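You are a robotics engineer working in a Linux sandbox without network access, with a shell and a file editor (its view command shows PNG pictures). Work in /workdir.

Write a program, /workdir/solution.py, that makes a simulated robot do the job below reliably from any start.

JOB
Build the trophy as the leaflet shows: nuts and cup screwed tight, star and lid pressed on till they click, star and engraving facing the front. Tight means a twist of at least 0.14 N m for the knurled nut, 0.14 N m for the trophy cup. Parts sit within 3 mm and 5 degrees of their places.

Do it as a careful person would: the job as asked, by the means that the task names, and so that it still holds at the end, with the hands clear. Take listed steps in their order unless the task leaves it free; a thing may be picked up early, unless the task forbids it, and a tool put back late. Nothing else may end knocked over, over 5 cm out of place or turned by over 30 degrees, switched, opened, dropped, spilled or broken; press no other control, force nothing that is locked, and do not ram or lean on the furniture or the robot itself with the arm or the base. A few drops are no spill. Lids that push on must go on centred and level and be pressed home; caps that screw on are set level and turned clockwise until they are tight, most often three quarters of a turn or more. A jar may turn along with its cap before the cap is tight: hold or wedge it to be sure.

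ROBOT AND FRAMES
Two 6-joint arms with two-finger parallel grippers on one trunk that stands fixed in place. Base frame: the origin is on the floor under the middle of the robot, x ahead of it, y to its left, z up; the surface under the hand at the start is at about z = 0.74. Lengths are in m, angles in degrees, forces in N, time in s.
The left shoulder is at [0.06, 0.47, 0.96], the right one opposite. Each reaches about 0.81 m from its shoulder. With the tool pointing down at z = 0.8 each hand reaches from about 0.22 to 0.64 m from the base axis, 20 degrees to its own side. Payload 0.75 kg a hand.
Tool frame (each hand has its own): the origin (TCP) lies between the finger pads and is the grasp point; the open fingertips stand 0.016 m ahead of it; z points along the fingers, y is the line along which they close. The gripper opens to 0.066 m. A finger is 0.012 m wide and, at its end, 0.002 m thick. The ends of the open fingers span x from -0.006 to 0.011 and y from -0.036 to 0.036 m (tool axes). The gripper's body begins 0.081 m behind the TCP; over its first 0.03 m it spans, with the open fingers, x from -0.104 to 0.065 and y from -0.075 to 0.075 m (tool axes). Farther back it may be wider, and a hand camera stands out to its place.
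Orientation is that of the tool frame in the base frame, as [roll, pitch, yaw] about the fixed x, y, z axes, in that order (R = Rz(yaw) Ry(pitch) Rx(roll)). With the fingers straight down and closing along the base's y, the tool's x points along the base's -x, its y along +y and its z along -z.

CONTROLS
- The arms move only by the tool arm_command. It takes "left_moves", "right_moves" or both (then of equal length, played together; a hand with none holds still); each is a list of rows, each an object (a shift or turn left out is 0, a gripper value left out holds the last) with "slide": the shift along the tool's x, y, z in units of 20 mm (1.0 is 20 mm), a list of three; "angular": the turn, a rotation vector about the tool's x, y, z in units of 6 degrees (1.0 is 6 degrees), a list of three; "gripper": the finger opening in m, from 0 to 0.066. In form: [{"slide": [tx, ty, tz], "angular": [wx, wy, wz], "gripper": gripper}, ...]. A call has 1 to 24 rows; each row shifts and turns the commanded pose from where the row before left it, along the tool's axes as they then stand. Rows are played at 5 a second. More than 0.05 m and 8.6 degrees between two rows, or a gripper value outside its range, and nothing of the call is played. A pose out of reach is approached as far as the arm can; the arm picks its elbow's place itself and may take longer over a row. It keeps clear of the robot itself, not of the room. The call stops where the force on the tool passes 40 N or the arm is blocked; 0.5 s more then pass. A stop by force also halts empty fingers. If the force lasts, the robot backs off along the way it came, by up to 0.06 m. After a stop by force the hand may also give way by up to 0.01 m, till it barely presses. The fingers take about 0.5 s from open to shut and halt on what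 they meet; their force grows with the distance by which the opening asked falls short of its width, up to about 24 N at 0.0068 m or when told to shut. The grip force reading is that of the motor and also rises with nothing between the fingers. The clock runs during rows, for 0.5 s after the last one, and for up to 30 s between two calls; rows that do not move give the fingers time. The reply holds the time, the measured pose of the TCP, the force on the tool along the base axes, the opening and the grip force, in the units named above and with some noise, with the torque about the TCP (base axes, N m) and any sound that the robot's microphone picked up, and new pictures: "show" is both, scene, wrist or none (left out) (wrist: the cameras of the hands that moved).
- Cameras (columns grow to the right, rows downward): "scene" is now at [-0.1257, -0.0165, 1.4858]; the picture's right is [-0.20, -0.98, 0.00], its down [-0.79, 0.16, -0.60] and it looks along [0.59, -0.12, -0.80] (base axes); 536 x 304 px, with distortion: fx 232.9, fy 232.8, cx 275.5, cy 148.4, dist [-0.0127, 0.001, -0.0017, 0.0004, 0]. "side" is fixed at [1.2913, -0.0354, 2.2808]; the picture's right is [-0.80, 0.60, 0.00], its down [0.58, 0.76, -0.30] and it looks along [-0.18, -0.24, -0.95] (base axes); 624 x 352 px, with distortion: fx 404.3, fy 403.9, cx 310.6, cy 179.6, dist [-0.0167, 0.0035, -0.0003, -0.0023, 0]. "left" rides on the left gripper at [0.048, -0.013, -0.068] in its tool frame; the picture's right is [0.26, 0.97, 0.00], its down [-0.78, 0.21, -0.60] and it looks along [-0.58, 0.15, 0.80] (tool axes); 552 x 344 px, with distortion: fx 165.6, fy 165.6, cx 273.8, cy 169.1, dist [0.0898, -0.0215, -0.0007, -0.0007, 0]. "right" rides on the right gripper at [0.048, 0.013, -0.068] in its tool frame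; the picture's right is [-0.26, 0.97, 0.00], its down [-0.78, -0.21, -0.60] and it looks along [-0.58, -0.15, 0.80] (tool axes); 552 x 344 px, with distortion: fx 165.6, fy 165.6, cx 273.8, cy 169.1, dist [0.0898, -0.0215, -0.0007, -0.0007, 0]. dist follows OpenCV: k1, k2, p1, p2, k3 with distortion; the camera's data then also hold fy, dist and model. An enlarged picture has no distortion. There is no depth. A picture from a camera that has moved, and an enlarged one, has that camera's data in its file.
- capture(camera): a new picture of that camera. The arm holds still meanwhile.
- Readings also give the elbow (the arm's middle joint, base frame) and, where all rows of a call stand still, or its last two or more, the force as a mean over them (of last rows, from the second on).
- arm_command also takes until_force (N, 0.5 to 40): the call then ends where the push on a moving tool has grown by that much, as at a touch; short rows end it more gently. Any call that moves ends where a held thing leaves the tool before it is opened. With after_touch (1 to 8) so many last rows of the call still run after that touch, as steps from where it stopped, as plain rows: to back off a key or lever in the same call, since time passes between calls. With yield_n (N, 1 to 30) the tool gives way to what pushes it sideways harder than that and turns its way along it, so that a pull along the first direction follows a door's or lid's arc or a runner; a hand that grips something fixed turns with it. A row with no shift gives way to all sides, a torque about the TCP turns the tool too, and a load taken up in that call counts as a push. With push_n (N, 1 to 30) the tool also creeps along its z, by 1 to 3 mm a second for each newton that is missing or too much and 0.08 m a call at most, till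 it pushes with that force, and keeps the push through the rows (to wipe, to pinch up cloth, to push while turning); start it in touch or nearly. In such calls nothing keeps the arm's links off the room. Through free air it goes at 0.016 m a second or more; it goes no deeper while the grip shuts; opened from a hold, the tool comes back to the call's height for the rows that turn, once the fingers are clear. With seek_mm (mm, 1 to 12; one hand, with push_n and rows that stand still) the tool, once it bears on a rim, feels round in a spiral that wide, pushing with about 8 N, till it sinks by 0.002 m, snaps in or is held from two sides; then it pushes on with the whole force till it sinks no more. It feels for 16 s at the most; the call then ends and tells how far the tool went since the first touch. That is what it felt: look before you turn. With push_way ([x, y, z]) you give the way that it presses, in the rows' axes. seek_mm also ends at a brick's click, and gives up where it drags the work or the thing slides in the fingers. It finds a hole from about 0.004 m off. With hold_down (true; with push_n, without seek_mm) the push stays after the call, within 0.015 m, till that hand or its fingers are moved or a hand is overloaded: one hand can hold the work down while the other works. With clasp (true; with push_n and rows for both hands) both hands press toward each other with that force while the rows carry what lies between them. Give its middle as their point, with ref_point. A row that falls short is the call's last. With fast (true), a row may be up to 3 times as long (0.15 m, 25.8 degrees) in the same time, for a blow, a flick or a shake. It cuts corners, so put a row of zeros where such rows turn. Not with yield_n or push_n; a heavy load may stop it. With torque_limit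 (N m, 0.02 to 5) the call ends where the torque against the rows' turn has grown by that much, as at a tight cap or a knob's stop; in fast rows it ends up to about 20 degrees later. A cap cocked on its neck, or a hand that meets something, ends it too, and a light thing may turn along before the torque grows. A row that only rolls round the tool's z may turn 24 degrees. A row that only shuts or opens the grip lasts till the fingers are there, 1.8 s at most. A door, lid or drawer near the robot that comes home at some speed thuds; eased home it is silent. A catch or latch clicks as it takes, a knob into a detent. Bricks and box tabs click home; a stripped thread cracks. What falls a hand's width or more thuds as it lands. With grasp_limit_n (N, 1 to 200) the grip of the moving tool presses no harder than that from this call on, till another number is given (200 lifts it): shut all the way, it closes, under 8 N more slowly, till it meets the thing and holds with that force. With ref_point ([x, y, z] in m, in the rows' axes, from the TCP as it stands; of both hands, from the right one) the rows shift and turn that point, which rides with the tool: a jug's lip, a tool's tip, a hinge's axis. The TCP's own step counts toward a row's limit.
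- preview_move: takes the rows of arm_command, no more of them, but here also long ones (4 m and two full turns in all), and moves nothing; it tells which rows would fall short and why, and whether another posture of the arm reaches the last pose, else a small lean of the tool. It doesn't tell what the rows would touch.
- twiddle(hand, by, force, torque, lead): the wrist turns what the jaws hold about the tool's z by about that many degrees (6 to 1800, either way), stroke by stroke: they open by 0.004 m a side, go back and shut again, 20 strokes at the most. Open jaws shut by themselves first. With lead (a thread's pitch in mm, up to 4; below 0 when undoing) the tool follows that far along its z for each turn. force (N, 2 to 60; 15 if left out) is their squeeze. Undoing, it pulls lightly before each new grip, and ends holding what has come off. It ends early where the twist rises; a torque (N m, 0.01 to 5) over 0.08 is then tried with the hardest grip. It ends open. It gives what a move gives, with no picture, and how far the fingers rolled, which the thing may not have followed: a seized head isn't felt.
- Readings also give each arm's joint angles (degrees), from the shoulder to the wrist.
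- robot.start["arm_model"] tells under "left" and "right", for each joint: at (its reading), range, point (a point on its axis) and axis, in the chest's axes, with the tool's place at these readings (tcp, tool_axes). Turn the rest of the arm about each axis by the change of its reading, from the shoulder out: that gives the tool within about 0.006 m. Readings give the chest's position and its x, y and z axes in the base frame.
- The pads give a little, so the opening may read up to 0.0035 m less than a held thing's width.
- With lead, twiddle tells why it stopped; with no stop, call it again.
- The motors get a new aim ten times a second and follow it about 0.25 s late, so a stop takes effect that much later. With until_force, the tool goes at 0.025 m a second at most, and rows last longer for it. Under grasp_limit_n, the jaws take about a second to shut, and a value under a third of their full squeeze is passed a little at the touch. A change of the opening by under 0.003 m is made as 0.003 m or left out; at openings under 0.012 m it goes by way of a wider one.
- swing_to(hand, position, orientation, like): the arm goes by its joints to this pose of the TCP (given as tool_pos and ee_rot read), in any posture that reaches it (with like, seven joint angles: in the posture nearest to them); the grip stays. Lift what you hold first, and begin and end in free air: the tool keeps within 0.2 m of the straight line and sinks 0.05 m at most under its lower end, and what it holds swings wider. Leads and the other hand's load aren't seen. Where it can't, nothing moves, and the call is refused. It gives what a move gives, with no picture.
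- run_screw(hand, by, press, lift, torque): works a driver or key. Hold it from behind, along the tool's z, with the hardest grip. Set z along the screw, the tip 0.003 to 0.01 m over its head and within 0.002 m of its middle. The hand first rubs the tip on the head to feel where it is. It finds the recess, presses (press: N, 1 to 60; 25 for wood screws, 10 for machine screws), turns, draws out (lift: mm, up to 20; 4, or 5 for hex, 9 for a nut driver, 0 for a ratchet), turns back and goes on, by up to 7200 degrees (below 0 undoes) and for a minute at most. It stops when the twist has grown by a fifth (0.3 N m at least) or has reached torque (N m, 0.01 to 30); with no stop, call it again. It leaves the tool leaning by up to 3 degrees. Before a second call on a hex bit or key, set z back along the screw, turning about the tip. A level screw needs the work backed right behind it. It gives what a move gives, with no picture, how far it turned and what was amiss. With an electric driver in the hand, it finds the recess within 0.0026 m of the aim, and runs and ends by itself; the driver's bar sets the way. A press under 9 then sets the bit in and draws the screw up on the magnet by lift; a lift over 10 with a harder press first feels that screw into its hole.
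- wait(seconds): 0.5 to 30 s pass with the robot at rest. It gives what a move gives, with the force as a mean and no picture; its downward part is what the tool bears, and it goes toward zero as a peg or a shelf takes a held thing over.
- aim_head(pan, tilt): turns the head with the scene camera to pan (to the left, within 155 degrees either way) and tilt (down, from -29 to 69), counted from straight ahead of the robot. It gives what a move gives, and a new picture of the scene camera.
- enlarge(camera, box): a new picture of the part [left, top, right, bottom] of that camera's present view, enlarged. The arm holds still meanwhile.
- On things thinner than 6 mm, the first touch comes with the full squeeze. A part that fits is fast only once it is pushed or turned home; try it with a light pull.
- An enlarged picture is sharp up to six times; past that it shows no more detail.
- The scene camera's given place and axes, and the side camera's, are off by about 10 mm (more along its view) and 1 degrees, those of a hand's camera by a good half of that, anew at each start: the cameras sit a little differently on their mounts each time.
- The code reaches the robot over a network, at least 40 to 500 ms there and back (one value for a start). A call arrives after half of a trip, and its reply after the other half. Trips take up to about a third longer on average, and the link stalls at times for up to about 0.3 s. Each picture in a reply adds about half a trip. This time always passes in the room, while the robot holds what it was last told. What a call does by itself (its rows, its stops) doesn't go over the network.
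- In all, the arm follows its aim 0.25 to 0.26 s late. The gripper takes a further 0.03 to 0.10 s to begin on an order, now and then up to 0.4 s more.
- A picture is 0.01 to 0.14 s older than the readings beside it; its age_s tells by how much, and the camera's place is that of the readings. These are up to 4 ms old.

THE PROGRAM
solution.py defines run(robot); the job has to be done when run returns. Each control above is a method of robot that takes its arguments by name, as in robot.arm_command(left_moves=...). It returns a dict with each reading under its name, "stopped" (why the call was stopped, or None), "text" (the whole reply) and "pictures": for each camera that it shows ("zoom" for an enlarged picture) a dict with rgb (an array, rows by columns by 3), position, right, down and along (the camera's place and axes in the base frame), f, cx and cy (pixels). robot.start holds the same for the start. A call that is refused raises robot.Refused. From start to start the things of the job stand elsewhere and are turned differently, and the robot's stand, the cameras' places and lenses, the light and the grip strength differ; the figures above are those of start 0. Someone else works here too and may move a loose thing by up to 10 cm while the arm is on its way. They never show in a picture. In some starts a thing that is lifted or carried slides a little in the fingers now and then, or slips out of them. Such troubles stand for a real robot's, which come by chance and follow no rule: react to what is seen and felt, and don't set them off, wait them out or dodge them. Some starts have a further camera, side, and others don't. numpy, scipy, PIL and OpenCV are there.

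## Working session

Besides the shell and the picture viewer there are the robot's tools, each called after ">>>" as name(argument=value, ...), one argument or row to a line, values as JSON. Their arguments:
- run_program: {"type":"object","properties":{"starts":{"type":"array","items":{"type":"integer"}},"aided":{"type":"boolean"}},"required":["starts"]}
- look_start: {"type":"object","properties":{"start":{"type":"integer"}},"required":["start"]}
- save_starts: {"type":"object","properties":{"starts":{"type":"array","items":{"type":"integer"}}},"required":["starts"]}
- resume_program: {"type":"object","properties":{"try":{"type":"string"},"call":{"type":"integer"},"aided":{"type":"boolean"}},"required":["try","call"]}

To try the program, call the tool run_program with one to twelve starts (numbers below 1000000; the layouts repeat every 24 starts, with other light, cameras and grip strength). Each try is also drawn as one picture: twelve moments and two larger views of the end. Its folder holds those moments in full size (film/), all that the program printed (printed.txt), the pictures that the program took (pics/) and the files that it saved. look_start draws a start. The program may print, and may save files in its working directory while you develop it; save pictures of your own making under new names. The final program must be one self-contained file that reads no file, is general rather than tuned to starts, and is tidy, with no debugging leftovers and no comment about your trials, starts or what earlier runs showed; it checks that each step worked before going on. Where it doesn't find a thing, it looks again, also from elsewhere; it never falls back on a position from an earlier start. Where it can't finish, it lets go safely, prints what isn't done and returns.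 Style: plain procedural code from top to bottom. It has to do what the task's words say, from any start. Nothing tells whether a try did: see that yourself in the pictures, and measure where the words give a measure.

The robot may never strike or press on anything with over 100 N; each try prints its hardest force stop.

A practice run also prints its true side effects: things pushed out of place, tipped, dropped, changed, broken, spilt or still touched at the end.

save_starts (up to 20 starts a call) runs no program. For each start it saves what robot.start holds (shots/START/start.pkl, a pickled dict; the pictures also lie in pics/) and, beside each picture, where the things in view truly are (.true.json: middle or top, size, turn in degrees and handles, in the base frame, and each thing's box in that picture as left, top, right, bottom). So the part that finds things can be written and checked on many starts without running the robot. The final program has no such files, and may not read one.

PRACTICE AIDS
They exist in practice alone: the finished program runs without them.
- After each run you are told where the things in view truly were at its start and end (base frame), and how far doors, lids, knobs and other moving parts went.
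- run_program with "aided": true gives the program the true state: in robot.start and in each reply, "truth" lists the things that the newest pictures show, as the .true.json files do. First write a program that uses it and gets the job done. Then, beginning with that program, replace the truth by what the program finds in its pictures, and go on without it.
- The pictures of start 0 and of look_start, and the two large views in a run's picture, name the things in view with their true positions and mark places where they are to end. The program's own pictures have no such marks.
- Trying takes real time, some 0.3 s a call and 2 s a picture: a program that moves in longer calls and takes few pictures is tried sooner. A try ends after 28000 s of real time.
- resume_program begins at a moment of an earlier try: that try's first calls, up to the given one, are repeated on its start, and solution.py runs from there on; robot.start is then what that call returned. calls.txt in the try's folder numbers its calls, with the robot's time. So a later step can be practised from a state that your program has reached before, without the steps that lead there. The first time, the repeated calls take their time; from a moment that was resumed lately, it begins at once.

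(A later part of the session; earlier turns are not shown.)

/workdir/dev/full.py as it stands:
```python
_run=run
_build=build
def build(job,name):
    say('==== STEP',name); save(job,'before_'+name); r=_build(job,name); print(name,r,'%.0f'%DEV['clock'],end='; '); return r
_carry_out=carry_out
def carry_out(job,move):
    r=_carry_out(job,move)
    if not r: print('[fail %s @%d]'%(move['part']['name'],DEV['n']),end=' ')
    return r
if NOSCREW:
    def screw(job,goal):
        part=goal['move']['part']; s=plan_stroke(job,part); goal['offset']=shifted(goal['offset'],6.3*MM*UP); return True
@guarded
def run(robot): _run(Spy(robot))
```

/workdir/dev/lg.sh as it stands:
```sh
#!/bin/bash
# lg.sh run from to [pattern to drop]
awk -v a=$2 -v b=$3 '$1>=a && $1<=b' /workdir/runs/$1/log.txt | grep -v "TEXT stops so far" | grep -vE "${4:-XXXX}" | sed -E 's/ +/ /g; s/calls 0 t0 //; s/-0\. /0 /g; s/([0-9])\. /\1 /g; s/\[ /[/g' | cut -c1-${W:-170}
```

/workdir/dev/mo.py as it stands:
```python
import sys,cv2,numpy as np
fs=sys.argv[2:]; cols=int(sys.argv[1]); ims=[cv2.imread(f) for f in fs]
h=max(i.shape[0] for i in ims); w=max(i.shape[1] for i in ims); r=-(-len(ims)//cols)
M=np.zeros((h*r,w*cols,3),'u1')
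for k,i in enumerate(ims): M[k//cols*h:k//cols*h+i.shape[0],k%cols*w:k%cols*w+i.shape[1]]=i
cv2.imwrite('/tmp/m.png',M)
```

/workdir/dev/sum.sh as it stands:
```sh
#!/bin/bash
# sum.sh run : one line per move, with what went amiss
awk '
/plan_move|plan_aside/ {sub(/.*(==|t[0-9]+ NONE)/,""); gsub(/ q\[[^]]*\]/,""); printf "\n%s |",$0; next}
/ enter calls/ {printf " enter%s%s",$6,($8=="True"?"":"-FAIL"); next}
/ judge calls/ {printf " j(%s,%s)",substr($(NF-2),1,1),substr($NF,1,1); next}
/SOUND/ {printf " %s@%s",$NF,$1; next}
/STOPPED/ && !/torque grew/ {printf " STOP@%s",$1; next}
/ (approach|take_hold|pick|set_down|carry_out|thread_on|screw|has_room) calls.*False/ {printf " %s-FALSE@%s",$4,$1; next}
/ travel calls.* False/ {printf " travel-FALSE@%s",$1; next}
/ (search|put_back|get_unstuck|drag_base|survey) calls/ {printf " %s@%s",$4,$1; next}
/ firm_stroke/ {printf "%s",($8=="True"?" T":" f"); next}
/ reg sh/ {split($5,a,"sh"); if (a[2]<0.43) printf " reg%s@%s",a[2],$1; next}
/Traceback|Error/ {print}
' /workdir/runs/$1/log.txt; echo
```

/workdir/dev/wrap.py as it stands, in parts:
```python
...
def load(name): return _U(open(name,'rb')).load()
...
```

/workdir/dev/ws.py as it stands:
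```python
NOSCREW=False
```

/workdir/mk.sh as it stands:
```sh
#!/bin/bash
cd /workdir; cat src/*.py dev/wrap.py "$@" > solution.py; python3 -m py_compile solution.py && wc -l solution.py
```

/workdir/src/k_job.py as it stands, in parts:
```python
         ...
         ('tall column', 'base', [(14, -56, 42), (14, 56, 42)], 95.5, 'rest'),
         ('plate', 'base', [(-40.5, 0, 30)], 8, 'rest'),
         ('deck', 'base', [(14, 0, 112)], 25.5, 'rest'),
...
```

```bash
cd /workdir; dev/sum.sh 042_start35; dev/sum.sh 042_start37
```

```text
 survey@11 drag_base@56
 ASIDE foot left 8.0 az-39 ln39 -> az50 ln40 [-235.  385.] | drag_base@96
 star left 14.8 h6 az-48 ln36 UP -> az47 ln35 UP RELAY [-320.  210.] t100 rough1 |
 star left 4.6 h10 az0 ln47 -> az-20 ln55 UP  | enter4 j(T,F) j(F,F) snap@164 j(F,T)
 foot right 3.7 h7 az92 ln36 -> az72 ln35  | enter7 j(T,T)
 foot left 3.5 h7 az-129 ln31 -> az-62 ln31  | enter5 j(T,T)
 tall column left 2.4 h35 az23 ln28 -> az-42 ln27  | enter4 j(T,T)
 tall column right 2.4 h35 az117 ln23 -> az57 ln23  | enter4 j(T,T)
 plate left 3.5 h23 az-90 ln24 -> az-92 ln23  | enter39-FAIL enter12 j(T,T)
 deck left 2.5 h37 az-53 ln35 -> az-56 ln35  | enter7 j(T,T)
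 nut left 3.1 h9 az-99 ln19 -> az-12 ln19  | enter6 j(F,F) f f f T T
 nut right 3.0 h9 az-79 ln16 -> az78 ln15  | enter5 reg0.40@501 j(F,F) f f f f f f f f T T
 riser right 3.3 h7 az83 ln35 -> az49 ln35  | enter3 j(T,T)
 short column right 2.5 h18 az-10 ln32 -> az39 ln32  | enter3 j(F,T)
 collar right 2.4 h7 az62 ln31 -> az40 ln31  | enter5 j(T,T)
 cup right 6.8 h54 az-18 ln26 UP -> az30 ln84 UP  | approach-FALSE@662 pick-FALSE@662 survey@670 carry_out-FALSE@670
 cup right 8.4 h54 az11 ln19 UP -> az110 ln92 UP  | enter6 j(F,F) f f f f f f f f f f T T
 lid right 2.8 h28 az-31 ln39 -> az31 ln40  | enter4 snap@834 j(F,T)
 survey@11
 star left 4.7 h10 az-93 ln50 -> az18 ln52 UP  | enter5 j(T,F) j(F,F) j(T,F) j(F,F) snap@105 j(F,T)
 foot right 4.1 h7 az61 ln32 -> az45 ln32  | enter6 j(T,T)
 foot left 3.4 h7 az2 ln32 -> az-79 ln32  | enter4 j(T,T)
 tall column left 2.6 h35 az-52 ln28 -> az-69 ln28  | enter7 j(T,T)
 tall column right 2.9 h35 az11 ln36 -> az50 ln36  | enter5 j(F,T)
 plate left 2.4 h22 az-94 ln8 -> az-89 ln8  | enter34 j(T,T)
 deck left 2.1 h38 az-31 ln24 -> az-32 ln24  | enter5 j(T,T)
 nut left 2.3 h9 az23 ln0 -> az159 ln0  | enter5 j(F,F) T T
 nut right 3.4 h9 az99 ln39 -> az70 ln40  | enter7 j(F,F) f T T
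 riser right 3.8 h7 az-45 ln44 -> az47 ln44  | enter6 j(T,T)
 short column right 2.9 h18 az73 ln47 -> az57 ln48  | enter4 j(T,T)
 collar right 2.9 h7 az67 ln47 -> az52 ln48  | enter7 j(T,T)
 cup right 10.5 h54 az-10 ln42 -> az59 ln22 RELAY [-366.  -58.] t78 rough0 |
 cup left 2.8 h54 az-131 ln40 UP -> az17 ln44  | enter3 j(F,F) f f f f f f f T T
 lid right 3.5 h28 az61 ln55 -> az57 ln56  | enter6 snap@728 j(F,T)
```

```bash
cd /workdir && for r in 039_start26 039_start27 040_start51 041_start52 041_start31 042_start35 042_start37; do echo == $r; awk '/STEP plate/,/STEP deck/' runs/$r/log.txt | grep -E "measure_held plate|enter calls|height_on_place|lower calls| reg " | sed -E 's/ +/ /g; s/-0\. /0 /g; s/([0-9])\. /\1 /g; s/\[ /[/g' | awk '/measure_held/{k++; if(k%3)next} {print}' | cut -c1-135 | tail -n +2; done
```

```text
== 039_start26
 230 519 919 reg sh0.74 n324 su3 corr [0.4 0.6 0.1 0.2 0 0 ] sd [0.05 0.12 0.1 ] tries 100 t0.1
 230 519 919 fit measure_held plate sh0.92 n93 su0 moved [0 -0.3 -0.1 0.1 0 0.1] at [-182.9 -0.2 52.9] tilt 0.4 t0.0
 241 533 961 enter calls 11 t42 True at [-1.7 0.2 4.8 0.3 0.3 -0.1]
 244 537 979 lower calls 3 t18 at [-0.6 -0.4 0.7 0.3 -0.1 0 ]
 248 542 995 reg sh0.72 n284 su1 corr [0 -0.1 -0.4 -0.1 0.1 0 ] sd [0.08 0.12 0.14] tries 100 t0.0
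 248 542 995 height_on_place calls 0 t0 plate -0.76 at [0.4 -0.8 -0.8 0 0 -0.2] TRUE []
== 039_start27
 248 581 1064 reg sh0.71 n368 su0 corr [-0.1 0 0.1 0.1 0 0 ] sd [0.05 0.08 0.11] tries 100 t0.1
 248 581 1064 fit measure_held plate sh0.85 n110 su0 moved [-0.1 -0.2 0 0 0 0.1] at [-186.3 -0.4 52.8] tilt 0.3 t0.0
 251 586 1076 enter calls 3 t13 True at [-0.6 0.1 4.5 0.6 0.7 0 ]
 254 590 1093 lower calls 3 t17 at [0.1 0 0.5 0.3 0.6 0 ]
 258 596 1107 reg sh0.67 n251 su0 corr [0.1 -0.2 0 0 0 0 ] sd [0.08 0.13 0.14] tries 100 t0.0
 258 596 1107 height_on_place calls 0 t0 plate -1.62 at [-0.3 -0.7 -1.6 0 0 0 ] TRUE []
== 040_start51
 254 498 912 reg sh0.76 n349 su2 corr [0.1 -0.2 0.1 0.2 0 0 ] sd [0.05 0.11 0.12] tries 100 t0.1
 254 498 912 fit measure_held plate sh0.87 n101 su0 moved [-0.1 -0.3 -0.1 0 0 0 ] at [-185 0.1 50.2] tilt 0.3 t0.0
 268 513 938 enter calls 14 t26 True at [-1 0.2 3.2 0.2 0.3 0.1]
 271 516 948 lower calls 3 t10 at [-0.1 -0.6 1.6 -0.1 0.2 -0.1]
 275 520 955 reg sh0.70 n269 su0 corr [-0.1 -0.1 -0.1 -0.1 0 0 ] sd [0.07 0.12 0.17] tries 100 t0.0
 275 520 955 height_on_place calls 0 t0 plate -1.16 at [-0.1 -0.7 -1.2 0 0 -0.3] TRUE []
== 041_start52
 252 488 794 reg sh0.71 n408 su1 corr [-0.2 0.3 -0.1 0.1 0 0 ] sd [0.04 0.19 0.1 ] tries 100 t0.1
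 252 488 794 fit measure_held plate sh0.73 n73 su0 moved [0.2 0.2 0 -0.1 0 0.1] at [-184.8 -0.9 50.1] tilt 0.3 t0.0
 258 494 807 enter calls 6 t13 True at [-0.3 -0.4 4.3 -0.3 -0.6 0.7]
 260 496 816 lower calls 2 t9 at [-0.3 -0.8 1 -1.2 -0.4 0.8]
 264 501 825 reg sh0.66 n273 su2 corr [0.3 -0.3 -0.5 -0.1 -0.1 0 ] sd [0.08 0.2 0.17] tries 100 t0.0
 264 501 825 height_on_place calls 0 t0 plate -0.89 at [-0.3 -1.4 -0.9 0 0 0.2] TRUE []
== 041_start31
 254 534 846 reg sh0.70 n283 su2 corr [0.4 -0.1 -0.2 0.2 0 0 ] sd [0.06 0.12 0.14] tries 100 t0.1
 254 534 846 fit measure_held plate sh0.81 n94 su1 moved [0 -0.5 0 0.1 0 0.1] at [-186.7 0.5 48.8] tilt 0.5 t0.0
 259 541 860 enter calls 5 t14 True at [0 -0.7 2.8 0.7 0.5 -0.2]
 261 544 868 lower calls 2 t8 at [0 -0.4 0.7 0.6 0.7 0 ]
 265 549 878 reg sh0.70 n251 su1 corr [-0.1 -0.1 -0.1 0 0.1 0 ] sd [0.08 0.14 0.15] tries 100 t0.0
 265 549 878 height_on_place calls 0 t0 plate -0.97 at [-0.4 -0.4 -1 0 0 -0.3] TRUE []
== 042_start35
 289 617 1246 reg sh0.67 n340 su4 corr [-0.9 0.3 0.4 0.1 0 0 ] sd [0.06 0.14 0.13] tries 100 t0.1
 289 617 1246 fit measure_held plate sh0.85 n128 su0 moved [-0.2 -0.2 -0.2 -0.3 0 0.2] at [-188.6 -0.4 50.1] tilt 0.5 t0.0
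 328 660 1401 enter calls 39 t155 False at [3.9 -3.1 8.5 0 0.4 -0.1]
 331 662 1410 reg sh0.70 n347 su0 corr [0 -0.1 0 0 0 0 ] sd [0.06 0.13 0.13] tries 100 t0.1
 331 662 1410 fit measure_held plate sh0.86 n127 su0 moved [0 0 -0.1 -0.2 -0.1 0.1] at [-187.5 -0.7 52.4] tilt 0.5 t0.0
 343 676 1448 enter calls 12 t38 True at [-2.4 0.5 0.8 0.2 0.3 -0.2]
 348 682 1473 lower calls 5 t25 at [-1.6 -0.7 0.4 0.3 1 -0.1]
 352 686 1485 reg sh0.66 n224 su2 corr [0.5 0 0.2 0.1 0 0 ] sd [0.1 0.19 0.13] tries 100 t0.0
 352 686 1485 height_on_place calls 0 t0 plate -1.39 at [-0.2 -1.7 -1.4 0 0 0.1] TRUE []
== 042_start37
 236 493 1004 reg sh0.58 n264 su4 corr [-0.5 0.6 0.7 0 0 0 ] sd [0.07 0.19 0.15] tries 100 t0.1
 236 493 1004 fit measure_held plate sh0.86 n89 su0 moved [0 -0.3 0 0 0.1 0 ] at [-185.5 -1 53.5] tilt 0.6 t0.0
 270 535 1122 enter calls 34 t118 True at [-1.4 -0.5 3.3 -0.1 -0.2 -0.1]
 274 540 1144 lower calls 4 t22 at [-0.9 -0.5 0 -0.2 -0.2 0 ]
 278 545 1157 reg sh0.60 n221 su4 corr [0.9 -0.1 0.1 0 -0.1 0 ] sd [0.13 0.23 0.18] tries 100 t0.0
 278 545 1157 height_on_place calls 0 t0 plate -4.4 at [0.3 -0.6 -4.4 0 0 0.1] TRUE []
```

```bash
cd /workdir && sed -i "s/(-40.5, 0, 30)/(-41.2, 0, 30)/" src/k_job.py && grep -n "41.2" src/k_job.py && ./mk.sh dev/ws.py dev/full.py && ./py dev/t_smoke.py | grep -v -e unref -e "UNDEFINED top"; cp -r src src_bak_8
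```

```text
7:         ('plate', 'base', [(-41.2, 0, 30)], 8, 'rest'),
2462 solution.py
unused set()
[-60.19  15.52  63.77  -0.05 101.43 -60.2 ] [0. 0. 0. 0. 0. 0.]
6.320886508072731 12
[ 0.   -0.    0.01] 1040
```

>>> run_program(
  starts=[39,40],
  aided=false,
)

```text
start 39: the program ran to its end; ended at 1727 s after 890 calls; force stops 0; side effects: none; picture: runs/043_start39/film.png
truly, at the start (base frame, m): wide column foot middle [0.386, 0.248, 0.757], turned 2.0 degrees; tall column middle [0.641, 0.19, 0.787], turned 72.0 degrees; wide column foot middle [0.608, 0.101, 0.758], turned -89.0 degrees; tall column middle [0.425, -0.278, 0.787], turned -165.0 degrees; upper deck middle [0.64, 0.375, 0.799], turned -90.0 degrees; small riser middle [0.482, -0.215, 0.759], turned -38.0 degrees; short column middle [0.612, -0.04, 0.768], turned 155.0 degrees; flat collar middle [0.387, 0.056, 0.754], turned 159.0 degrees; engraved plate middle [0.545, 0.385, 0.768], turned -90.0 degrees; knurled nut middle [0.457, 0.315, 0.758], turned -135.0 degrees; knurled nut middle [0.45, -0.165, 0.758], turned -90.0 degrees; star ornament middle [0.42, 0.438, 0.761], turned 101.0 degrees; trophy cup middle [0.645, -0.115, 0.785], turned -90.0 degrees; trophy lid middle [0.645, -0.225, 0.771], turned -90.0 degrees; trophy base middle [0.51, 0.085, 0.821], turned -90.0 degrees; red job board middle [0.655, 0.085, 0.75], turned -90.0 degrees
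truly, at the end (base frame, m): wide column foot middle [0.554, 0.141, 0.788], turned 81.0 degrees; tall column middle [0.554, 0.141, 0.829], turned 10.0 degrees; wide column foot middle [0.529, 0.031, 0.788], turned 119.0 degrees; tall column middle [0.53, 0.031, 0.829], turned -80.0 degrees; upper deck middle [0.542, 0.085, 0.903], turned -101.0 degrees; small riser middle [0.541, 0.085, 0.885], turned 26.0 degrees; short column middle [0.541, 0.086, 0.908], turned 140.0 degrees; flat collar middle [0.542, 0.086, 0.928], turned -98.0 degrees; engraved plate middle [0.489, 0.098, 0.798], turned -102.0 degrees; knurled nut middle [0.554, 0.14, 0.884], turned 115.0 degrees; knurled nut middle [0.53, 0.031, 0.884], turned 26.0 degrees; star ornament middle [0.542, 0.085, 0.813], turned 80.0 degrees; trophy cup middle [0.542, 0.085, 0.965], turned -25.0 degrees; trophy lid middle [0.542, 0.085, 1.011], turned -43.0 degrees
[fail star @80] star True 298; foot True 406; tall column True 507; plate True 570; deck True 610; nut True 1030; riser True 1078; [fail short column @557] [fail short column @623] short column True 1243; collar True 1291; [fail cup @697] cup True 1675; lid True 1720; The trophy is built.

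start 40: the program ran to its end; ended at 1403 s after 763 calls; force stops 0; side effects: none; picture: runs/043_start40/film.png
truly, at the start (base frame, m): wide column foot middle [0.386, 0.243, 0.756], turned 91.0 degrees; tall column middle [0.642, -0.001, 0.787], turned -54.0 degrees; wide column foot middle [0.275, -0.338, 0.746], turned -131.0 degrees; tall column middle [0.487, -0.441, 0.787], turned -72.0 degrees; upper deck middle [0.64, 0.225, 0.799], turned -90.0 degrees; small riser middle [0.66, -0.453, 0.759], turned -112.0 degrees; short column middle [0.438, -0.46, 0.768], turned 106.0 degrees; flat collar middle [0.385, -0.231, 0.754], turned 170.0 degrees; engraved plate middle [0.545, 0.235, 0.768], turned -90.0 degrees; knurled nut middle [0.45, 0.185, 0.758], turned -90.0 degrees; knurled nut middle [0.459, -0.33, 0.758], turned 46.0 degrees; star ornament middle [0.464, 0.131, 0.761], turned -168.0 degrees; trophy cup middle [0.645, -0.265, 0.785], turned -90.0 degrees; trophy lid middle [0.645, -0.375, 0.771], turned -90.0 degrees; trophy base middle [0.51, -0.065, 0.821], turned -90.0 degrees; red job board middle [0.655, -0.065, 0.75], turned -90.0 degrees
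truly, at the end (base frame, m): wide column foot middle [0.534, -0.002, 0.788], turned -34.0 degrees; tall column middle [0.535, -0.001, 0.829], turned -9.0 degrees; wide column foot middle [0.544, -0.113, 0.788], turned -154.0 degrees; tall column middle [0.544, -0.113, 0.829], turned -117.0 degrees; upper deck middle [0.54, -0.057, 0.903], turned -85.0 degrees; small riser middle [0.541, -0.057, 0.885], turned -12.0 degrees; short column middle [0.541, -0.058, 0.908], turned -122.0 degrees; flat collar middle [0.541, -0.057, 0.928], turned -9.0 degrees; engraved plate middle [0.484, -0.061, 0.798], turned -85.0 degrees; knurled nut middle [0.534, -0.001, 0.884], turned 146.0 degrees; knurled nut middle [0.543, -0.113, 0.884], turned -35.0 degrees; star ornament middle [0.539, -0.057, 0.813], turned -86.0 degrees; trophy cup middle [0.54, -0.057, 0.965], turned 133.0 degrees; trophy lid middle [0.54, -0.057, 1.011], turned -27.0 degrees
star True 209; [fail foot @145] foot True 318; tall column True 417; plate True 456; deck True 491; nut True 950; riser True 1007; short column True 1052; collar True 1096; cup True 1358; lid True 1398; The trophy is built.
```

```bash
cd /workdir; dev/sum.sh 043_start39; dev/sum.sh 043_start40; for r in 043_start39 043_start40; do echo == $r; grep -E "base_from_head calls|==== STEP" runs/$r/log.txt | sed -E 's/ +/ /g; s/calls [0-9] t[0-9]+ //; s/TRUE \[\]//; s/\(known.*//' | awk '/STEP/{print;next} {k=$0; sub(/.*base \[/,"",k); gsub(/[\]]/,"",k); split(k,a," "); if ((a[1]-x)^2+(a[2]-y)^2>1.5 || (a[4]-w)^2>0.6) {print; x=a[1];y=a[2];w=a[4]}}' | cut -c1-90; done
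```

```text
 survey@11
 ASIDE foot left 9.2 az0 ln28 -> az-80 ln27 [-350. -150.] |
 star left 5.9 h10 az176 ln57 -> az18 ln43 UP  | STOP@70 pick-FALSE@71 survey@80 carry_out-FALSE@80
 star left 3.9 h10 az-144 ln35 UP -> az-17 ln59  | enter7 j(F,F) j(F,F) j(T,F) j(F,F) snap@147 j(F,T)
 foot right 3.9 h7 az120 ln40 -> az60 ln39  | enter5 j(T,T)
 foot left 3.3 h7 az-120 ln6 -> az-74 ln35  | enter3 j(T,T)
 tall column left 2.7 h35 az-18 ln32 -> az-69 ln31  | enter4 j(T,T)
 tall column right 2.8 h35 az-46 ln40 -> az50 ln39  | enter5 j(T,T)
 plate left 2.5 h23 az-90 ln12 -> az-89 ln11  | enter24 j(F,T)
 deck left 2.2 h38 az-31 ln28 -> az-32 ln27  | enter4 j(T,T)
 nut left 2.6 h9 az-102 ln11 -> az-9 ln11  | enter5 j(F,F) T T
 nut right 3.5 h9 az100 ln39 -> az70 ln39  | enter5 j(F,F) f T T
 riser right 4.0 h7 az-24 ln44 -> az48 ln43  | enter8 j(T,T)
 short column right 5.4 h18 az47 ln48 -> az48 ln48  | has_room-FALSE@548 approach-FALSE@548 pick-FALSE@548 survey@557 carry_out-FALSE@557
 short column right 6.4 h18 az31 ln44 UP -> az58 ln44 UP  | thread_on-FALSE@600 put_back@614 survey@623 carry_out-FALSE@623
 short column right 7.5 h18 az42 ln48 -> az38 ln48  | enter5 j(F,T)
 collar left 2.4 h7 az-56 ln17 -> az-36 ln27  | enter3 j(T,T)
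 cup right 4.8 h54 az3 ln59 -> az69 ln59  | STOP@687 travel-FALSE@688 thread_on-FALSE@688 survey@697 carry_out-FALSE@697
 cup right 11.5 h54 az34 ln51 -> az90 ln34 RELAY [-315.  -62.] t78 rough0 |
 cup left 2.5 h54 az-96 ln46 UP -> az-10 ln32  | enter3 j(F,F) screw-FALSE@764 j(F,F) f f f f f T T
 lid right 4.0 h28 az-7 ln59 -> az38 ln60  | enter6 snap@883 j(F,T)
 survey@11
 star left 10.5 h8 az-76 ln43 UP -> az-90 ln56 RELAY [-350.   30.] t0 rough0 |
 star right 3.8 h10 az144 ln8 -> az54 ln7  | enter7 j(T,F) j(F,F) snap@103 j(F,T)
 foot right 3.5 h7 az117 ln31 -> az89 ln31  | reg0.00@111 reg0.00@111 enter5 j(T,T)
 foot left 3.7 h7 az69 ln6 -> az-45 ln31  | approach-FALSE@136 pick-FALSE@136 survey@145 carry_out-FALSE@145
 foot left 3.6 h7 az54 ln32 -> az-45 ln31  | enter2 j(T,T)
 tall column right 2.3 h35 az91 ln15 -> az39 ln15  | enter5 j(T,T)
 tall column left 4.8 h55 az-50 ln52 -> az-10 ln51  | enter5 j(T,T)
 plate left 4.3 h23 az-92 ln48 -> az-89 ln48  | enter7 j(T,T)
 deck left 2.8 h38 az-60 ln43 -> az-60 ln44  | enter4 j(T,T)
 nut right 2.6 h9 az-79 ln12 -> az60 ln11  | enter5 j(F,F) T T
 nut left 3.3 h9 az-99 ln31 -> az-19 ln32  | enter5 reg0.39@382 j(F,F) T f f T f f screw-FALSE@484 j(F,F) T T
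 riser right 3.4 h7 az-25 ln28 -> az73 ln28  | enter6 j(T,T) survey@564 search@564
 short column right 2.4 h18 az-83 ln32 -> az43 ln31  | enter4 j(T,T)
 collar right 2.4 h7 az-53 ln16 -> az28 ln23  | enter3 j(T,T)
 cup right 2.7 h53 az-14 ln35 -> az63 ln35  | enter3 j(F,F) f f f f f f T T
 lid right 2.6 h28 az-28 ln39 -> az34 ln40  | enter7 snap@757 j(F,T)
== 043_start39
 12 12 41 base_from_head base [-145.1 0.1] yaw 0.0 
 63 134 244 ==== STEP star
 151 298 559 ==== STEP foot
 207 406 761 ==== STEP tall column
 256 507 966 ==== STEP plate
 304 570 1143 ==== STEP deck
 330 610 1231 ==== STEP nut
 368 681 1472 base_from_head base [-144.2 1. ] yaw 0.4 
 460 894 2179 base_from_head base [-142.5 0.4] yaw -0.2 
 472 932 2291 base_from_head base [-141.5 -0.6] yaw -1.0 
 484 974 2451 base_from_head base [-141.6 -1.5] yaw -1.8 
 515 1030 2675 ==== STEP riser
 546 1078 2816 ==== STEP short column
 648 1243 3106 ==== STEP collar
 676 1291 3193 ==== STEP cup
 762 1468 3536 base_from_head base [-127.1 4. ] yaw -12.1 
 840 1649 4098 base_from_head base [-125.8 3.7] yaw -12.3 
 860 1675 4170 ==== STEP lid
== 043_start40
 12 12 42 base_from_head base [-144.6 0.3] yaw -0.0 
 42 65 116 ==== STEP star
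 71 158 257 base_from_head base [-145.8 0. ] yaw -0.2 
 108 209 376 ==== STEP foot
 164 318 595 ==== STEP tall column
 211 417 778 ==== STEP plate
 237 456 862 ==== STEP deck
 260 491 941 ==== STEP nut
 307 589 1227 base_from_head base [-144.4 0.4] yaw 0.5 
 409 790 1896 base_from_head base [-142.9 0.3] yaw 0.3 
 460 891 2211 base_from_head base [-140.4 2.2] yaw -1.7 
 474 909 2269 base_from_head base [-138.8 3.6] yaw -0.6 
 482 918 2303 base_from_head base [-134.1 7.5] yaw 3.5 
 509 950 2379 ==== STEP riser
 556 1007 2527 ==== STEP short column
 585 1052 2626 ==== STEP collar
 609 1096 2718 ==== STEP cup
 700 1304 3344 base_from_head base [-133. 8.1] yaw 3.5 
 726 1347 3508 base_from_head base [-131. 7.3] yaw 4.7 
 735 1358 3540 ==== STEP lid
```

```bash
cd /workdir && W=190 dev/lg.sh 043_start39 66 72 "base_from_head| reg " | head -14; echo ...; W=190 dev/lg.sh 043_start39 682 698 "base_from_head| reg " | head -16; echo ...; W=150 dev/lg.sh 043_start39 566 600 "base_from_head|glide|travel" | awk '/measure_held/{k++; if(k%3!=1)next} {print}' | head -24; echo ...; W=150 dev/lg.sh 043_start39 738 780 " reg |fit " | head -36
```

```text
 66 158 269 fit locate star sh0.87 n286 su1 moved [-1.5 -0.5 -1 -0.5 1.7 -0.6] at [-265.6 347.3 13.7] tilt 100.4 t0.0
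 66 158 269 fit locate star sh0.86 n286 su0 moved [0.5 0 0 0 0 0.2] at [-265.2 347.3 13.9] tilt 100.0 t0.0
 66 158 269 has_room -> True
 66 158 269 approach calls 3 t24 -> True
 67 161 272 glide calls 1 t3 left [-0.5 -0.9 -0.3 0.3 0.3 0 ]
 67 161 272 settle True left [-0.6 -0.8 -0.3 0.3 0.3 0 ]
 68 163 275 glide calls 1 t4 left [-0.8 -0.2 0.8 -0.1 0.4 -0.2]
 68 163 275 settle True left [-0.9 -0.2 0.9 -0.1 0.4 -0.2]
 69 164 279 set_grip calls 1 t4 0.0 -> 24.4
 69 164 279 take_hold calls 3 t10 -> True
 70 166 285 TEXT stopped in row 7 (left hand): the held thing left the tool; the commanded pose is now the measured one
 70 166 285 STOPPED stopped in row 7 (left hand): the held thing left the tool; the commanded pose is now the measured one
 71 167 287 glide calls 2 t8 left [-2.5 0.6 -3 -0.2 0.1 -0.1]
 71 167 287 pick calls 8 t42 -> False
...
 682 1309 3217 steer calls 1 t2 at [0.4 -0.9 0.3 -0.2 0.1 -0.4] w [-5.2 -6.5 4 0.2 0.03 0.39]
 682 1309 3217 settle calls 1 t2 True left [0.4 -0.9 0.3 -0.2 0.1 -0.4]
 683 1311 3219 glide calls 1 t2 left [-0.3 -0.1 0.1 0 0 0.2]
 683 1311 3219 settle True left [-0.3 0 0.1 0 0 0.2]
 684 1312 3224 set_grip calls 1 t5 0.0 -> 52.8
 684 1312 3224 take_hold calls 4 t12 -> True
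 685 1314 3228 glide calls 1 t4 left [-0.9 -1.3 -4.4 -0.4 0.2 0.1]
 685 1314 3228 pick calls 9 t34 -> True
 687 1317 3233 TEXT stopped in row 5 (right hand): the held thing left the tool; the commanded pose is now the measured one
 687 1317 3233 STOPPED stopped in row 5 (right hand): the held thing left the tool; the commanded pose is now the measured one
 688 1318 3233 travel calls 2 t5 right False left [112.2 -176.1 -101.6 -1 1.3 -65.3] drift [0.4 0.6 2 ]
 688 1318 3233 thread_on calls 2 t5 -> False
 690 1325 3239 travel calls 2 t6 right True left [1.6 0.2 1.3 -0.1 -0.1 0.2] drift [0.2 0.5 1.9]
 697 1325 3245 survey calls 9 t12 
 697 1325 3245 carry_out calls 21 t51 -> False
 697 1325 3263 plan_move calls 0 t17 == cup right 11.5 h54 az34 ln51 q[36,67,44,-4,18,-47] -> az90 ln34 q[57,49,75,36,32,-60] RELAY [-315 -62.] t78 rough0
...
 570 1128 2885 reg sh0.86 n372 su3 corr [-0.7 -0.1 -0.3 0 -0.2 -0.1] sd [0.11 0.2 0.13] tries 100 t0.1
 570 1128 2885 fit measure_held short column sh0.44 n129 su2 moved [-0.7 -1 0.2 -0.8 0.2 0 ] at [-128.3 -1.9 204.7] tilt 0.6 t0.0
 574 1130 2891 reg sh0.87 n387 su0 corr [0 0.3 0 -0.1 0 0 ] sd [0.09 0.16 0.11] tries 100 t0.1
 574 1130 2891 fit measure_held short column sh0.52 n128 su0 moved [-0.7 -1 0.3 0.6 0.4 0.1] at [-128.6 -2.6 203.4] tilt 0.5 t0.1
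 578 1132 2896 reg sh0.86 n359 su0 corr [0.1 -0.2 -0.1 0 0 0 ] sd [0.11 0.2 0.14] tries 100 t0.1
 582 1134 2903 reg sh0.86 n378 su0 corr [-0.2 0.1 0 0 0 0 ] sd [0.1 0.19 0.13] tries 100 t0.1
 582 1134 2903 fit measure_held short column sh0.44 n129 su2 moved [-0.6 -1 0.2 -0.8 0.2 0 ] at [-127.5 -2.6 206.8] tilt 0.8 t0.0
 586 1137 2910 reg sh0.86 n382 su1 corr [0.2 0.2 0.2 -0.1 0 0 ] sd [0.08 0.16 0.11] tries 100 t0.1
 586 1137 2910 fit measure_held short column sh0.48 n130 su0 moved [-0.7 -1 0.3 0.2 0.7 0 ] at [-128.1 -2.8 197.2] tilt 1.3 t0.1
 590 1139 2916 reg sh0.86 n387 su0 corr [0.1 0 0.1 0 0 0 ] sd [0.09 0.15 0.11] tries 100 t0.1
 594 1141 2923 reg sh0.86 n359 su0 corr [0 -0.3 -0.1 0 0 0 ] sd [0.11 0.19 0.14] tries 100 t0.1
 594 1141 2923 fit measure_held short column sh0.49 n129 su2 moved [-0.6 -1.1 0.5 -0.1 0 0 ] at [-127.3 -2.1 209.8] tilt 0.4 t0.0
 598 1144 2930 reg sh0.87 n377 su0 corr [-0.1 0.2 0.1 -0.1 0 0 ] sd [0.09 0.15 0.11] tries 100 t0.1
 598 1144 2930 fit measure_held short column sh0.49 n128 su0 moved [-0.6 -1 0.3 0.2 0.5 0.2] at [-127.8 -3.4 199.7] tilt 0.6 t0.1
 600 1146 2934 thread_on calls 35 t74 -> False
 600 1146 2934 has_room -> True
...
 738 1417 3391 steer calls 1 t4 at [0 0.6 -1 0.4 0.6 0.3] w [-2.1 2 4.8 -0.32 -0.01 -0.09]
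 738 1417 3391 enter calls 3 t9 True at [0 0.6 5.8 0.4 0.6 0.3]
 738 1417 3391 thread_on calls 7 t24 -> True
 739 1418 3395 steer calls 1 t4 at [0.5 0.7 0 0.4 0.5 0.2] w [3.2 -4 15.5 0.04 0.46 0.15]
 739 1418 3395 bear_down calls 1 t4 F3 at [0.5 0.7 5.9 0.4 0.5 0.2] w [3.2 -4 15.5 0.04 0.46 0.15]
 740 1419 3399 steer calls 1 t4 at [0.7 0.8 0 0.5 0.4 0.5] w [1.6 -0.3 12.4 -0.47 -0.04 -0.21]
 740 1419 3399 bear_down calls 1 t4 F4 at [0.7 0.8 5.8 0.5 0.4 0.5] w [1.6 -0.3 12.4 -0.47 -0.04 -0.21]
 741 1421 3410 twist True 50 moved [0.1 1.3 -0.3 0 0.3 -49.7] width 52.8 w [-21.3 14.7 0.6 -0.26 -0.19 0.12]
 743 1423 3416 set_grip calls 1 t3 66.0 -> 65.8
 744 1426 3419 glide calls 1 t3 left [0.2 0 -4.3 0.1 0.1 -0.1]
 745 1426 3420 height_on_place cup 6.16 at [0.4 0.6 6.2 0 0 0 ] TRUE []
 745 1426 3420 judge calls 1 t1 cup felt False done False
 745 1426 3420 carry_out calls 27 t86 -> True
 746 1426 3421 base_from_head calls 1 t1 base [-140.6 -2 ] yaw -1.9 (known [-141.6 -1.5] -1.8) TRUE []
 746 1426 3422 plan_stroke calls 0 t1 == stroke left az19 ln48 q[-54,44,46,49,80,-83] 110 cost 4.5
 747 1433 3428 travel calls 1 t6 left True left [1.4 0.5 0.8 -0.3 0 0.3] drift [-2.7 -0.6 1.1]
 748 1433 3429 height_on_place cup 5.51 at [0.5 0.1 5.5 0 0 0.1] TRUE []
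 749 1435 3431 glide calls 1 t3 left [-0.6 -0.9 -1.4 0 0 0.1]
 749 1435 3431 settle True left [-0.6 -0.9 -1.4 0 0 0.1]
 750 1437 3434 glide calls 1 t2 left [0.5 -0.1 3.2 -0.1 -0.2 0 ]
 751 1438 3435 steer calls 1 t1 at [-0.4 -0.5 -1.5 -0.3 1.2 -0.4] w [-13.9 18.2 -5.8 -0.14 -0.24 -0.21]
 752 1439 3436 steer calls 1 t1 at [-0.7 -0.5 -0.4 0 1 -0.4] w [-5.5 9 -2.5 -0.24 -0.04 -0.29]
 752 1439 3436 settle calls 2 t2 True left [-0.7 -0.5 -0.4 0 1 -0.4]
 754 1446 3459 quick_stroke calls 2 t23 None [-0.9 -0.2 -2.8 0.4 0.3 -0.3]
 756 1454 3483 quick_stroke calls 2 t24 None [0.3 -0.2 -0.2 0.2 0.1 0 ]
 758 1461 3510 quick_stroke calls 2 t27 None [-0.5 -1 -1.4 -0.1 0.2 -0.2]
 760 1468 3534 quick_stroke calls 2 t24 None [0.7 0 -0.7 -0.4 0 0.1]
 762 1468 3536 base_from_head calls 2 t2 base [-127.1 4 ] yaw -12.1 (known [-141.6 -1.5] -1.8) TRUE []
 763 1468 3537 height_on_place cup 4.6 at [0 0.4 4.6 0 0 0.1] TRUE []
 764 1472 3540 glide calls 1 t3 left [1.4 -1 -6.1 0.2 0.4 0.2]
 764 1472 3540 screw calls 18 t119 -> False
 765 1475 3543 travel calls 1 t4 left True left [-1 0 -3.5 0.3 0.2 0 ] drift [-3.3 -0.3 1.5]
 766 1475 3545 height_on_place cup 5.45 at [-0.3 0.6 5.5 0 0 0.1] TRUE []
 766 1475 3545 judge calls 1 t1 cup felt False done False
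 766 1475 3545 finish calls 21 t124 
 767 1475 3546 base_from_head calls 1 t1 base [-126.9 4 ] yaw -12.1 (known [-127.1 4 ] -12.1) TRUE []
```

View /workdir/runs/043_start39/film.png

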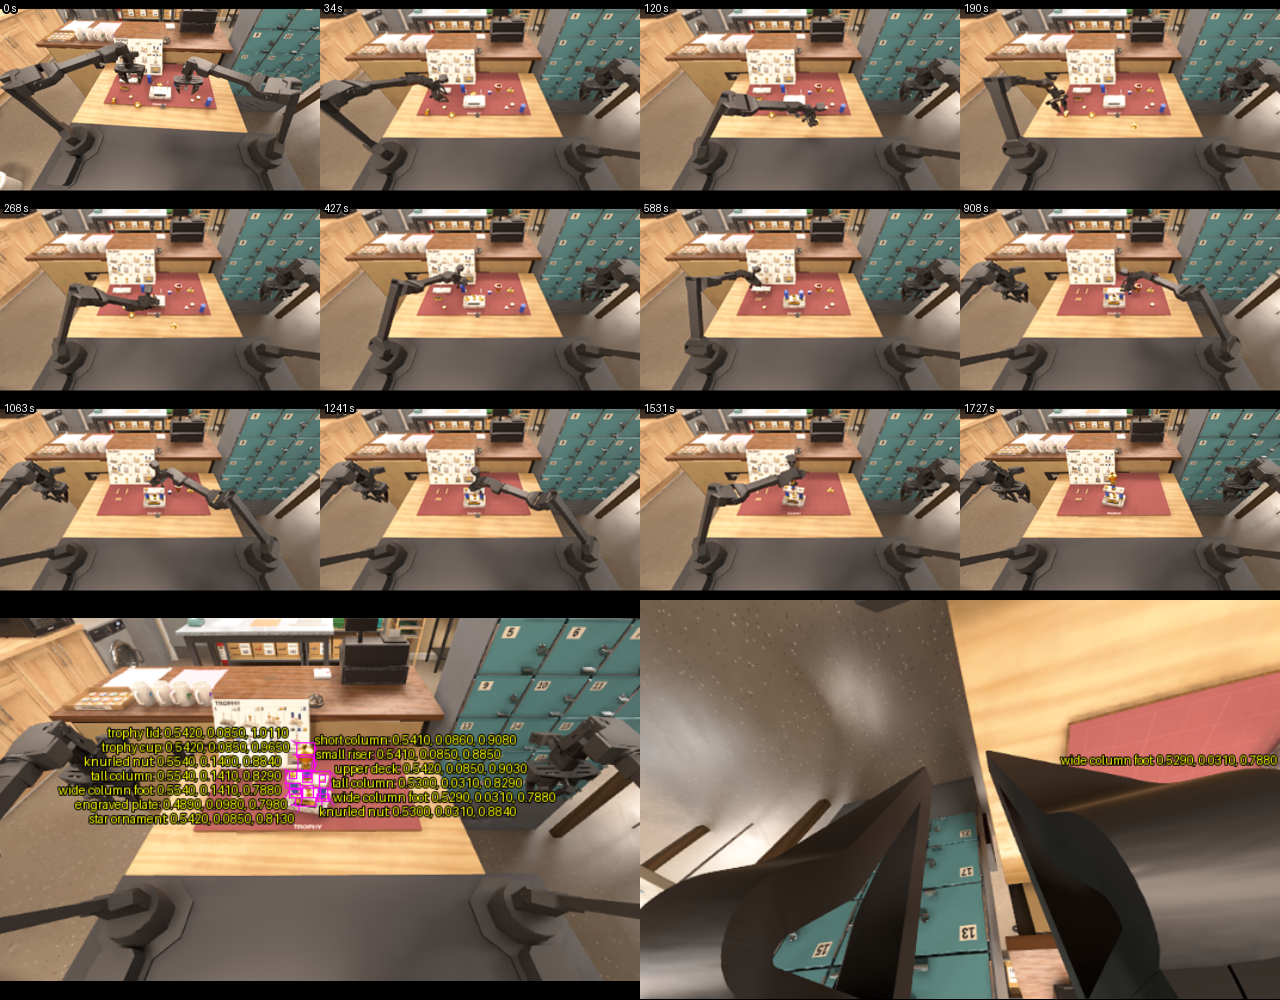

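```bash
cd /workdir && grep -E "plan_stroke" runs/043_start39/log.txt runs/043_start40/log.txt runs/036_start57/log.txt | sed -E 's/ +/ /g' | cut -c1-150; cat > /tmp/a.py <<'E'
import pickle,numpy as np
np.set_printoptions(precision=2,suppress=True,linewidth=200)
L=pickle.load(open('/workdir/runs/043_start39/calls.pkl','rb'))
for n,name,kw,r in L:
    if (752<=n<=760 or 771<=n<=780) and name=='arm_command':
        print(n,len(kw['left_moves']),kw.get('fast'),r['left_tool_pos'],r['left_ee_rot'],r['left_grip_width'],r['left_ft_force'],r.get('heard'))
E
./py /tmp/a.py; W=150 dev/lg.sh 043_start40 455 486 " reg |fit |settle|set_grip|steer" | cut -c1-130; ls runs/043_start39/o_057*; ./py dev/mo.py 3 $(ls runs/043_start39/o_0570* | head -2) $(ls runs/043_start39/o_0574* | tail -1) $(ls runs/043_start39/o_063[0-9]* | head -3)
```

```text
runs/043_start39/log.txt: 356 650 1375 plan_stroke calls 0 t1 == stroke left az10 ln11 q[-39,45,51,12,79,-55] 110 cost 4.0
runs/043_start39/log.txt: 437 831 2022 plan_stroke calls 0 t1 == stroke right az80 ln43 q[39,52,47,37,51,-57] 70 cost 6.1
runs/043_start39/log.txt: 746 1426 3422 plan_stroke calls 0 t1 == stroke left az19 ln48 q[-54,44,46,49,80,-83] 110 cost 4.5
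runs/043_start39/log.txt: 767 1475 3546 plan_stroke calls 0 t1 == stroke left az9 ln48 q[-51,38,56,47,68,-77] 110 cost 4.7
runs/043_start40/log.txt: 289 539 1064 plan_stroke calls 0 t1 == stroke right az100 ln16 q[32,47,48,14,79,-70] 110 cost 4.0
runs/043_start40/log.txt: 383 727 1749 plan_stroke calls 0 t1 == stroke left az-9 ln35 q[-52,50,46,24,57,-51] 70 cost 5.9
runs/043_start40/log.txt: 487 923 2311 plan_stroke calls 0 t1 == stroke left az3 ln39 q[-54,56,39,33,65,-66] 70 cost 6.8
runs/043_start40/log.txt: 630 1128 2799 plan_stroke calls 0 t1 == stroke right az103 ln51 q[27,54,30,50,83,-77] 110 cost 5.2
runs/036_start57/log.txt: 344 651 1291 plan_stroke calls 0 t1 == stroke right az80 ln44 q[31,55,41,40,58,-62] 70 cost 6.2
runs/036_start57/log.txt: 443 867 2089 plan_stroke calls 0 t1 == stroke left az18 ln44 q[-48,53,46,43,67,-83] 110 cost 5.0
runs/036_start57/log.txt: 615 1218 3065 plan_stroke calls 0 t1 == stroke left az-1 ln48 q[-50,48,39,38,63,-61] 70 cost 6.8
752 2 None [0.5268, 0.0844, 1.004] [-178.7, 48.5, -154.4] 0.0658 [-5.5, 9.0, -2.5] None
753 24 True [0.5274, 0.0857, 0.9996] [-178.9, 48.9, -165.9] 0.0637 [-11.3, 15.4, -3.7] None
754 3 True [0.5265, 0.0846, 1.0017] [-178.8, 49.3, -154.4] 0.0637 [-15.4, 22.0, -5.1] None
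755 24 True [0.527, 0.0851, 1.0029] [-178.7, 48.7, -165.6] 0.0642 [-11.1, 15.9, -3.5] None
756 3 True [0.5276, 0.0846, 1.0042] [-178.3, 49.4, -153.7] 0.0642 [-15.8, 22.7, -6.0] None
757 24 True [0.5282, 0.0854, 1.0009] [-178.5, 48.9, -165.4] 0.0637 [-12.0, 15.9, -3.0] None
758 3 True [0.5269, 0.0838, 1.003] [-178.1, 49.2, -153.7] 0.0637 [-15.4, 23.1, -5.3] None
759 24 True [0.5275, 0.0851, 1.0033] [-178.1, 48.7, -165.1] 0.0637 [-11.5, 15.7, -3.6] None
760 3 True [0.5281, 0.0848, 1.0037] [-177.5, 49.3, -153.0] 0.0637 [-15.6, 23.5, -4.7] None
771 2 None [0.5371, 0.0856, 1.0135] [-178.3, 49.5, -153.7] 0.0637 [-4.9, 7.7, 0.8] None
772 6 None [0.5405, 0.087, 1.0053] [-177.9, 49.4, -153.5] 0.0637 [11.0, -15.9, 3.4] None
773 2 None [0.5407, 0.0875, 1.0019] [-178.4, 48.6, -154.1] 0.0637 [-8.8, 11.0, -7.6] None
774 2 None [0.54, 0.0878, 1.0041] [-178.3, 48.9, -153.7] 0.0637 [-8.6, 14.0, -7.2] None
775 24 True [0.5414, 0.0885, 0.9973] [-179.3, 48.7, -166.0] 0.064 [-12.0, 16.2, -3.4] None
776 3 True [0.5412, 0.0888, 0.9976] [-178.4, 49.2, -153.7] 0.064 [-16.3, 23.5, -4.6] None
777 24 True [0.5406, 0.0891, 1.0008] [-179.1, 49.0, -166.0] 0.0642 [-12.6, 16.0, -3.2] None
778 3 True [0.5398, 0.0886, 1.0025] [-178.5, 49.4, -154.1] 0.0642 [-16.2, 23.2, -5.2] None
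779 24 True [0.5413, 0.0881, 1.0013] [-179.0, 49.2, -165.4] 0.0645 [-13.7, 18.4, -3.2] None
780 3 True [0.5391, 0.0872, 1.0027] [-178.6, 49.4, -153.9] 0.0645 [-16.7, 22.8, -5.2] None
 458 888 2204 twist True 70 moved [3.8 5.3 -0.2 0.6 0.5 -69.7] width 22.1 w [-24.8 21.3 3.2 0.18 -0.32 0.15]
 459 891 2210 firm_stroke calls 5 t31 False [1.3 -0.9 3.2 -0.2 -0.5 -0.4]
 460 891 2211 base_from_head calls 1 t1 base [-140.4 2.2] yaw -1.7 (known [-142.6 1.1] -0.2) TRUE []
 461 891 2212 height_on_place nut -0.05 at [-2.6 -2.8 -0.1 0 0 0 ] TRUE []
 464 895 2225 TEXT stopped in row 5 (left hand): the torque grew by the amount asked; the commanded pose is now the measured one
 464 895 2225 STOPPED stopped in row 5 (left hand): the torque grew by the amount asked; the commanded pose is now the measured on
 465 896 2228 twist False 70 moved [-0.5 2.2 0.1 0.1 0.5 -26.5] width 22.2 w [3 -3.4 -3.5 0.4 0.01 0.17]
 466 898 2235 twist True 18 moved [-0.6 1 -0.3 -0.2 0.3 -17.4] width 22.9 w [-9.9 7.2 3.5 0.12 -0.1 0.19]
 467 901 2243 firm_stroke calls 6 t31 True [0.3 -0.7 3 -0.2 -0.4 0 ]
 468 901 2244 base_from_head calls 1 t1 base [-140.2 2.3] yaw -1.8 (known [-140.4 2.2] -1.7) TRUE []
 469 901 2245 height_on_place nut -0.26 at [-2 -2.7 -0.3 0 0 0 ] TRUE []
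 472 906 2261 twist True 70 moved [0.8 -2.2 0.3 -0.2 -0.2 -69.5] width 21.6 w [-15.4 8.4 -2 -0.12 -0.27 0.21]
 473 909 2268 firm_stroke calls 4 t23 False [-0.6 -0.3 1.7 -0.1 -0.1 -0.1]
 474 909 2269 base_from_head calls 1 t1 base [-138.8 3.6] yaw -0.6 (known [-140.4 2.2] -1.7) TRUE []
 475 909 2270 height_on_place nut -0.25 at [-2.3 -2.7 -0.2 0 0 0 ] TRUE []
 479 916 2291 twist True 70 moved [1.9 -3.9 0.6 0 -0.9 -69.1] width 20.5 w [-16.3 9.7 -2.3 -0.23 -0.26 0.23]
 480 918 2300 firm_stroke calls 5 t31 False [1.5 -0.2 5.3 -0.7 -0.4 -0.1]
 482 918 2303 base_from_head calls 2 t2 base [-134.1 7.5] yaw 3.5 (known [-138.8 3.6] -0.6) TRUE []
 483 918 2304 height_on_place nut -0.35 at [-2.2 -2.7 -0.4 0 0 0 ] TRUE []
 484 921 2307 glide calls 1 t3 left [-1 -3.6 3.9 -0.5 -0.4 -0.2]
 484 921 2307 screw calls 101 t560 -> False
 485 923 2309 travel calls 1 t1 left True left [0.6 0.8 0 0 0 0.3] drift [-0.2 0.2 1.8]
 486 923 2310 height_on_place nut 0.17 at [-1.6 -2.2 0.2 0 0 0 ] TRUE []
 486 923 2310 judge calls 1 t1 nut felt False done False
 486 923 2310 finish calls 104 t563 
runs/043_start39/o_0570_041.jpg
runs/043_start39/o_0570_042.jpg
runs/043_start39/o_0574_043.jpg
runs/043_start39/o_0578_044.jpg
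runs/043_start39/o_0578_045.jpg
```

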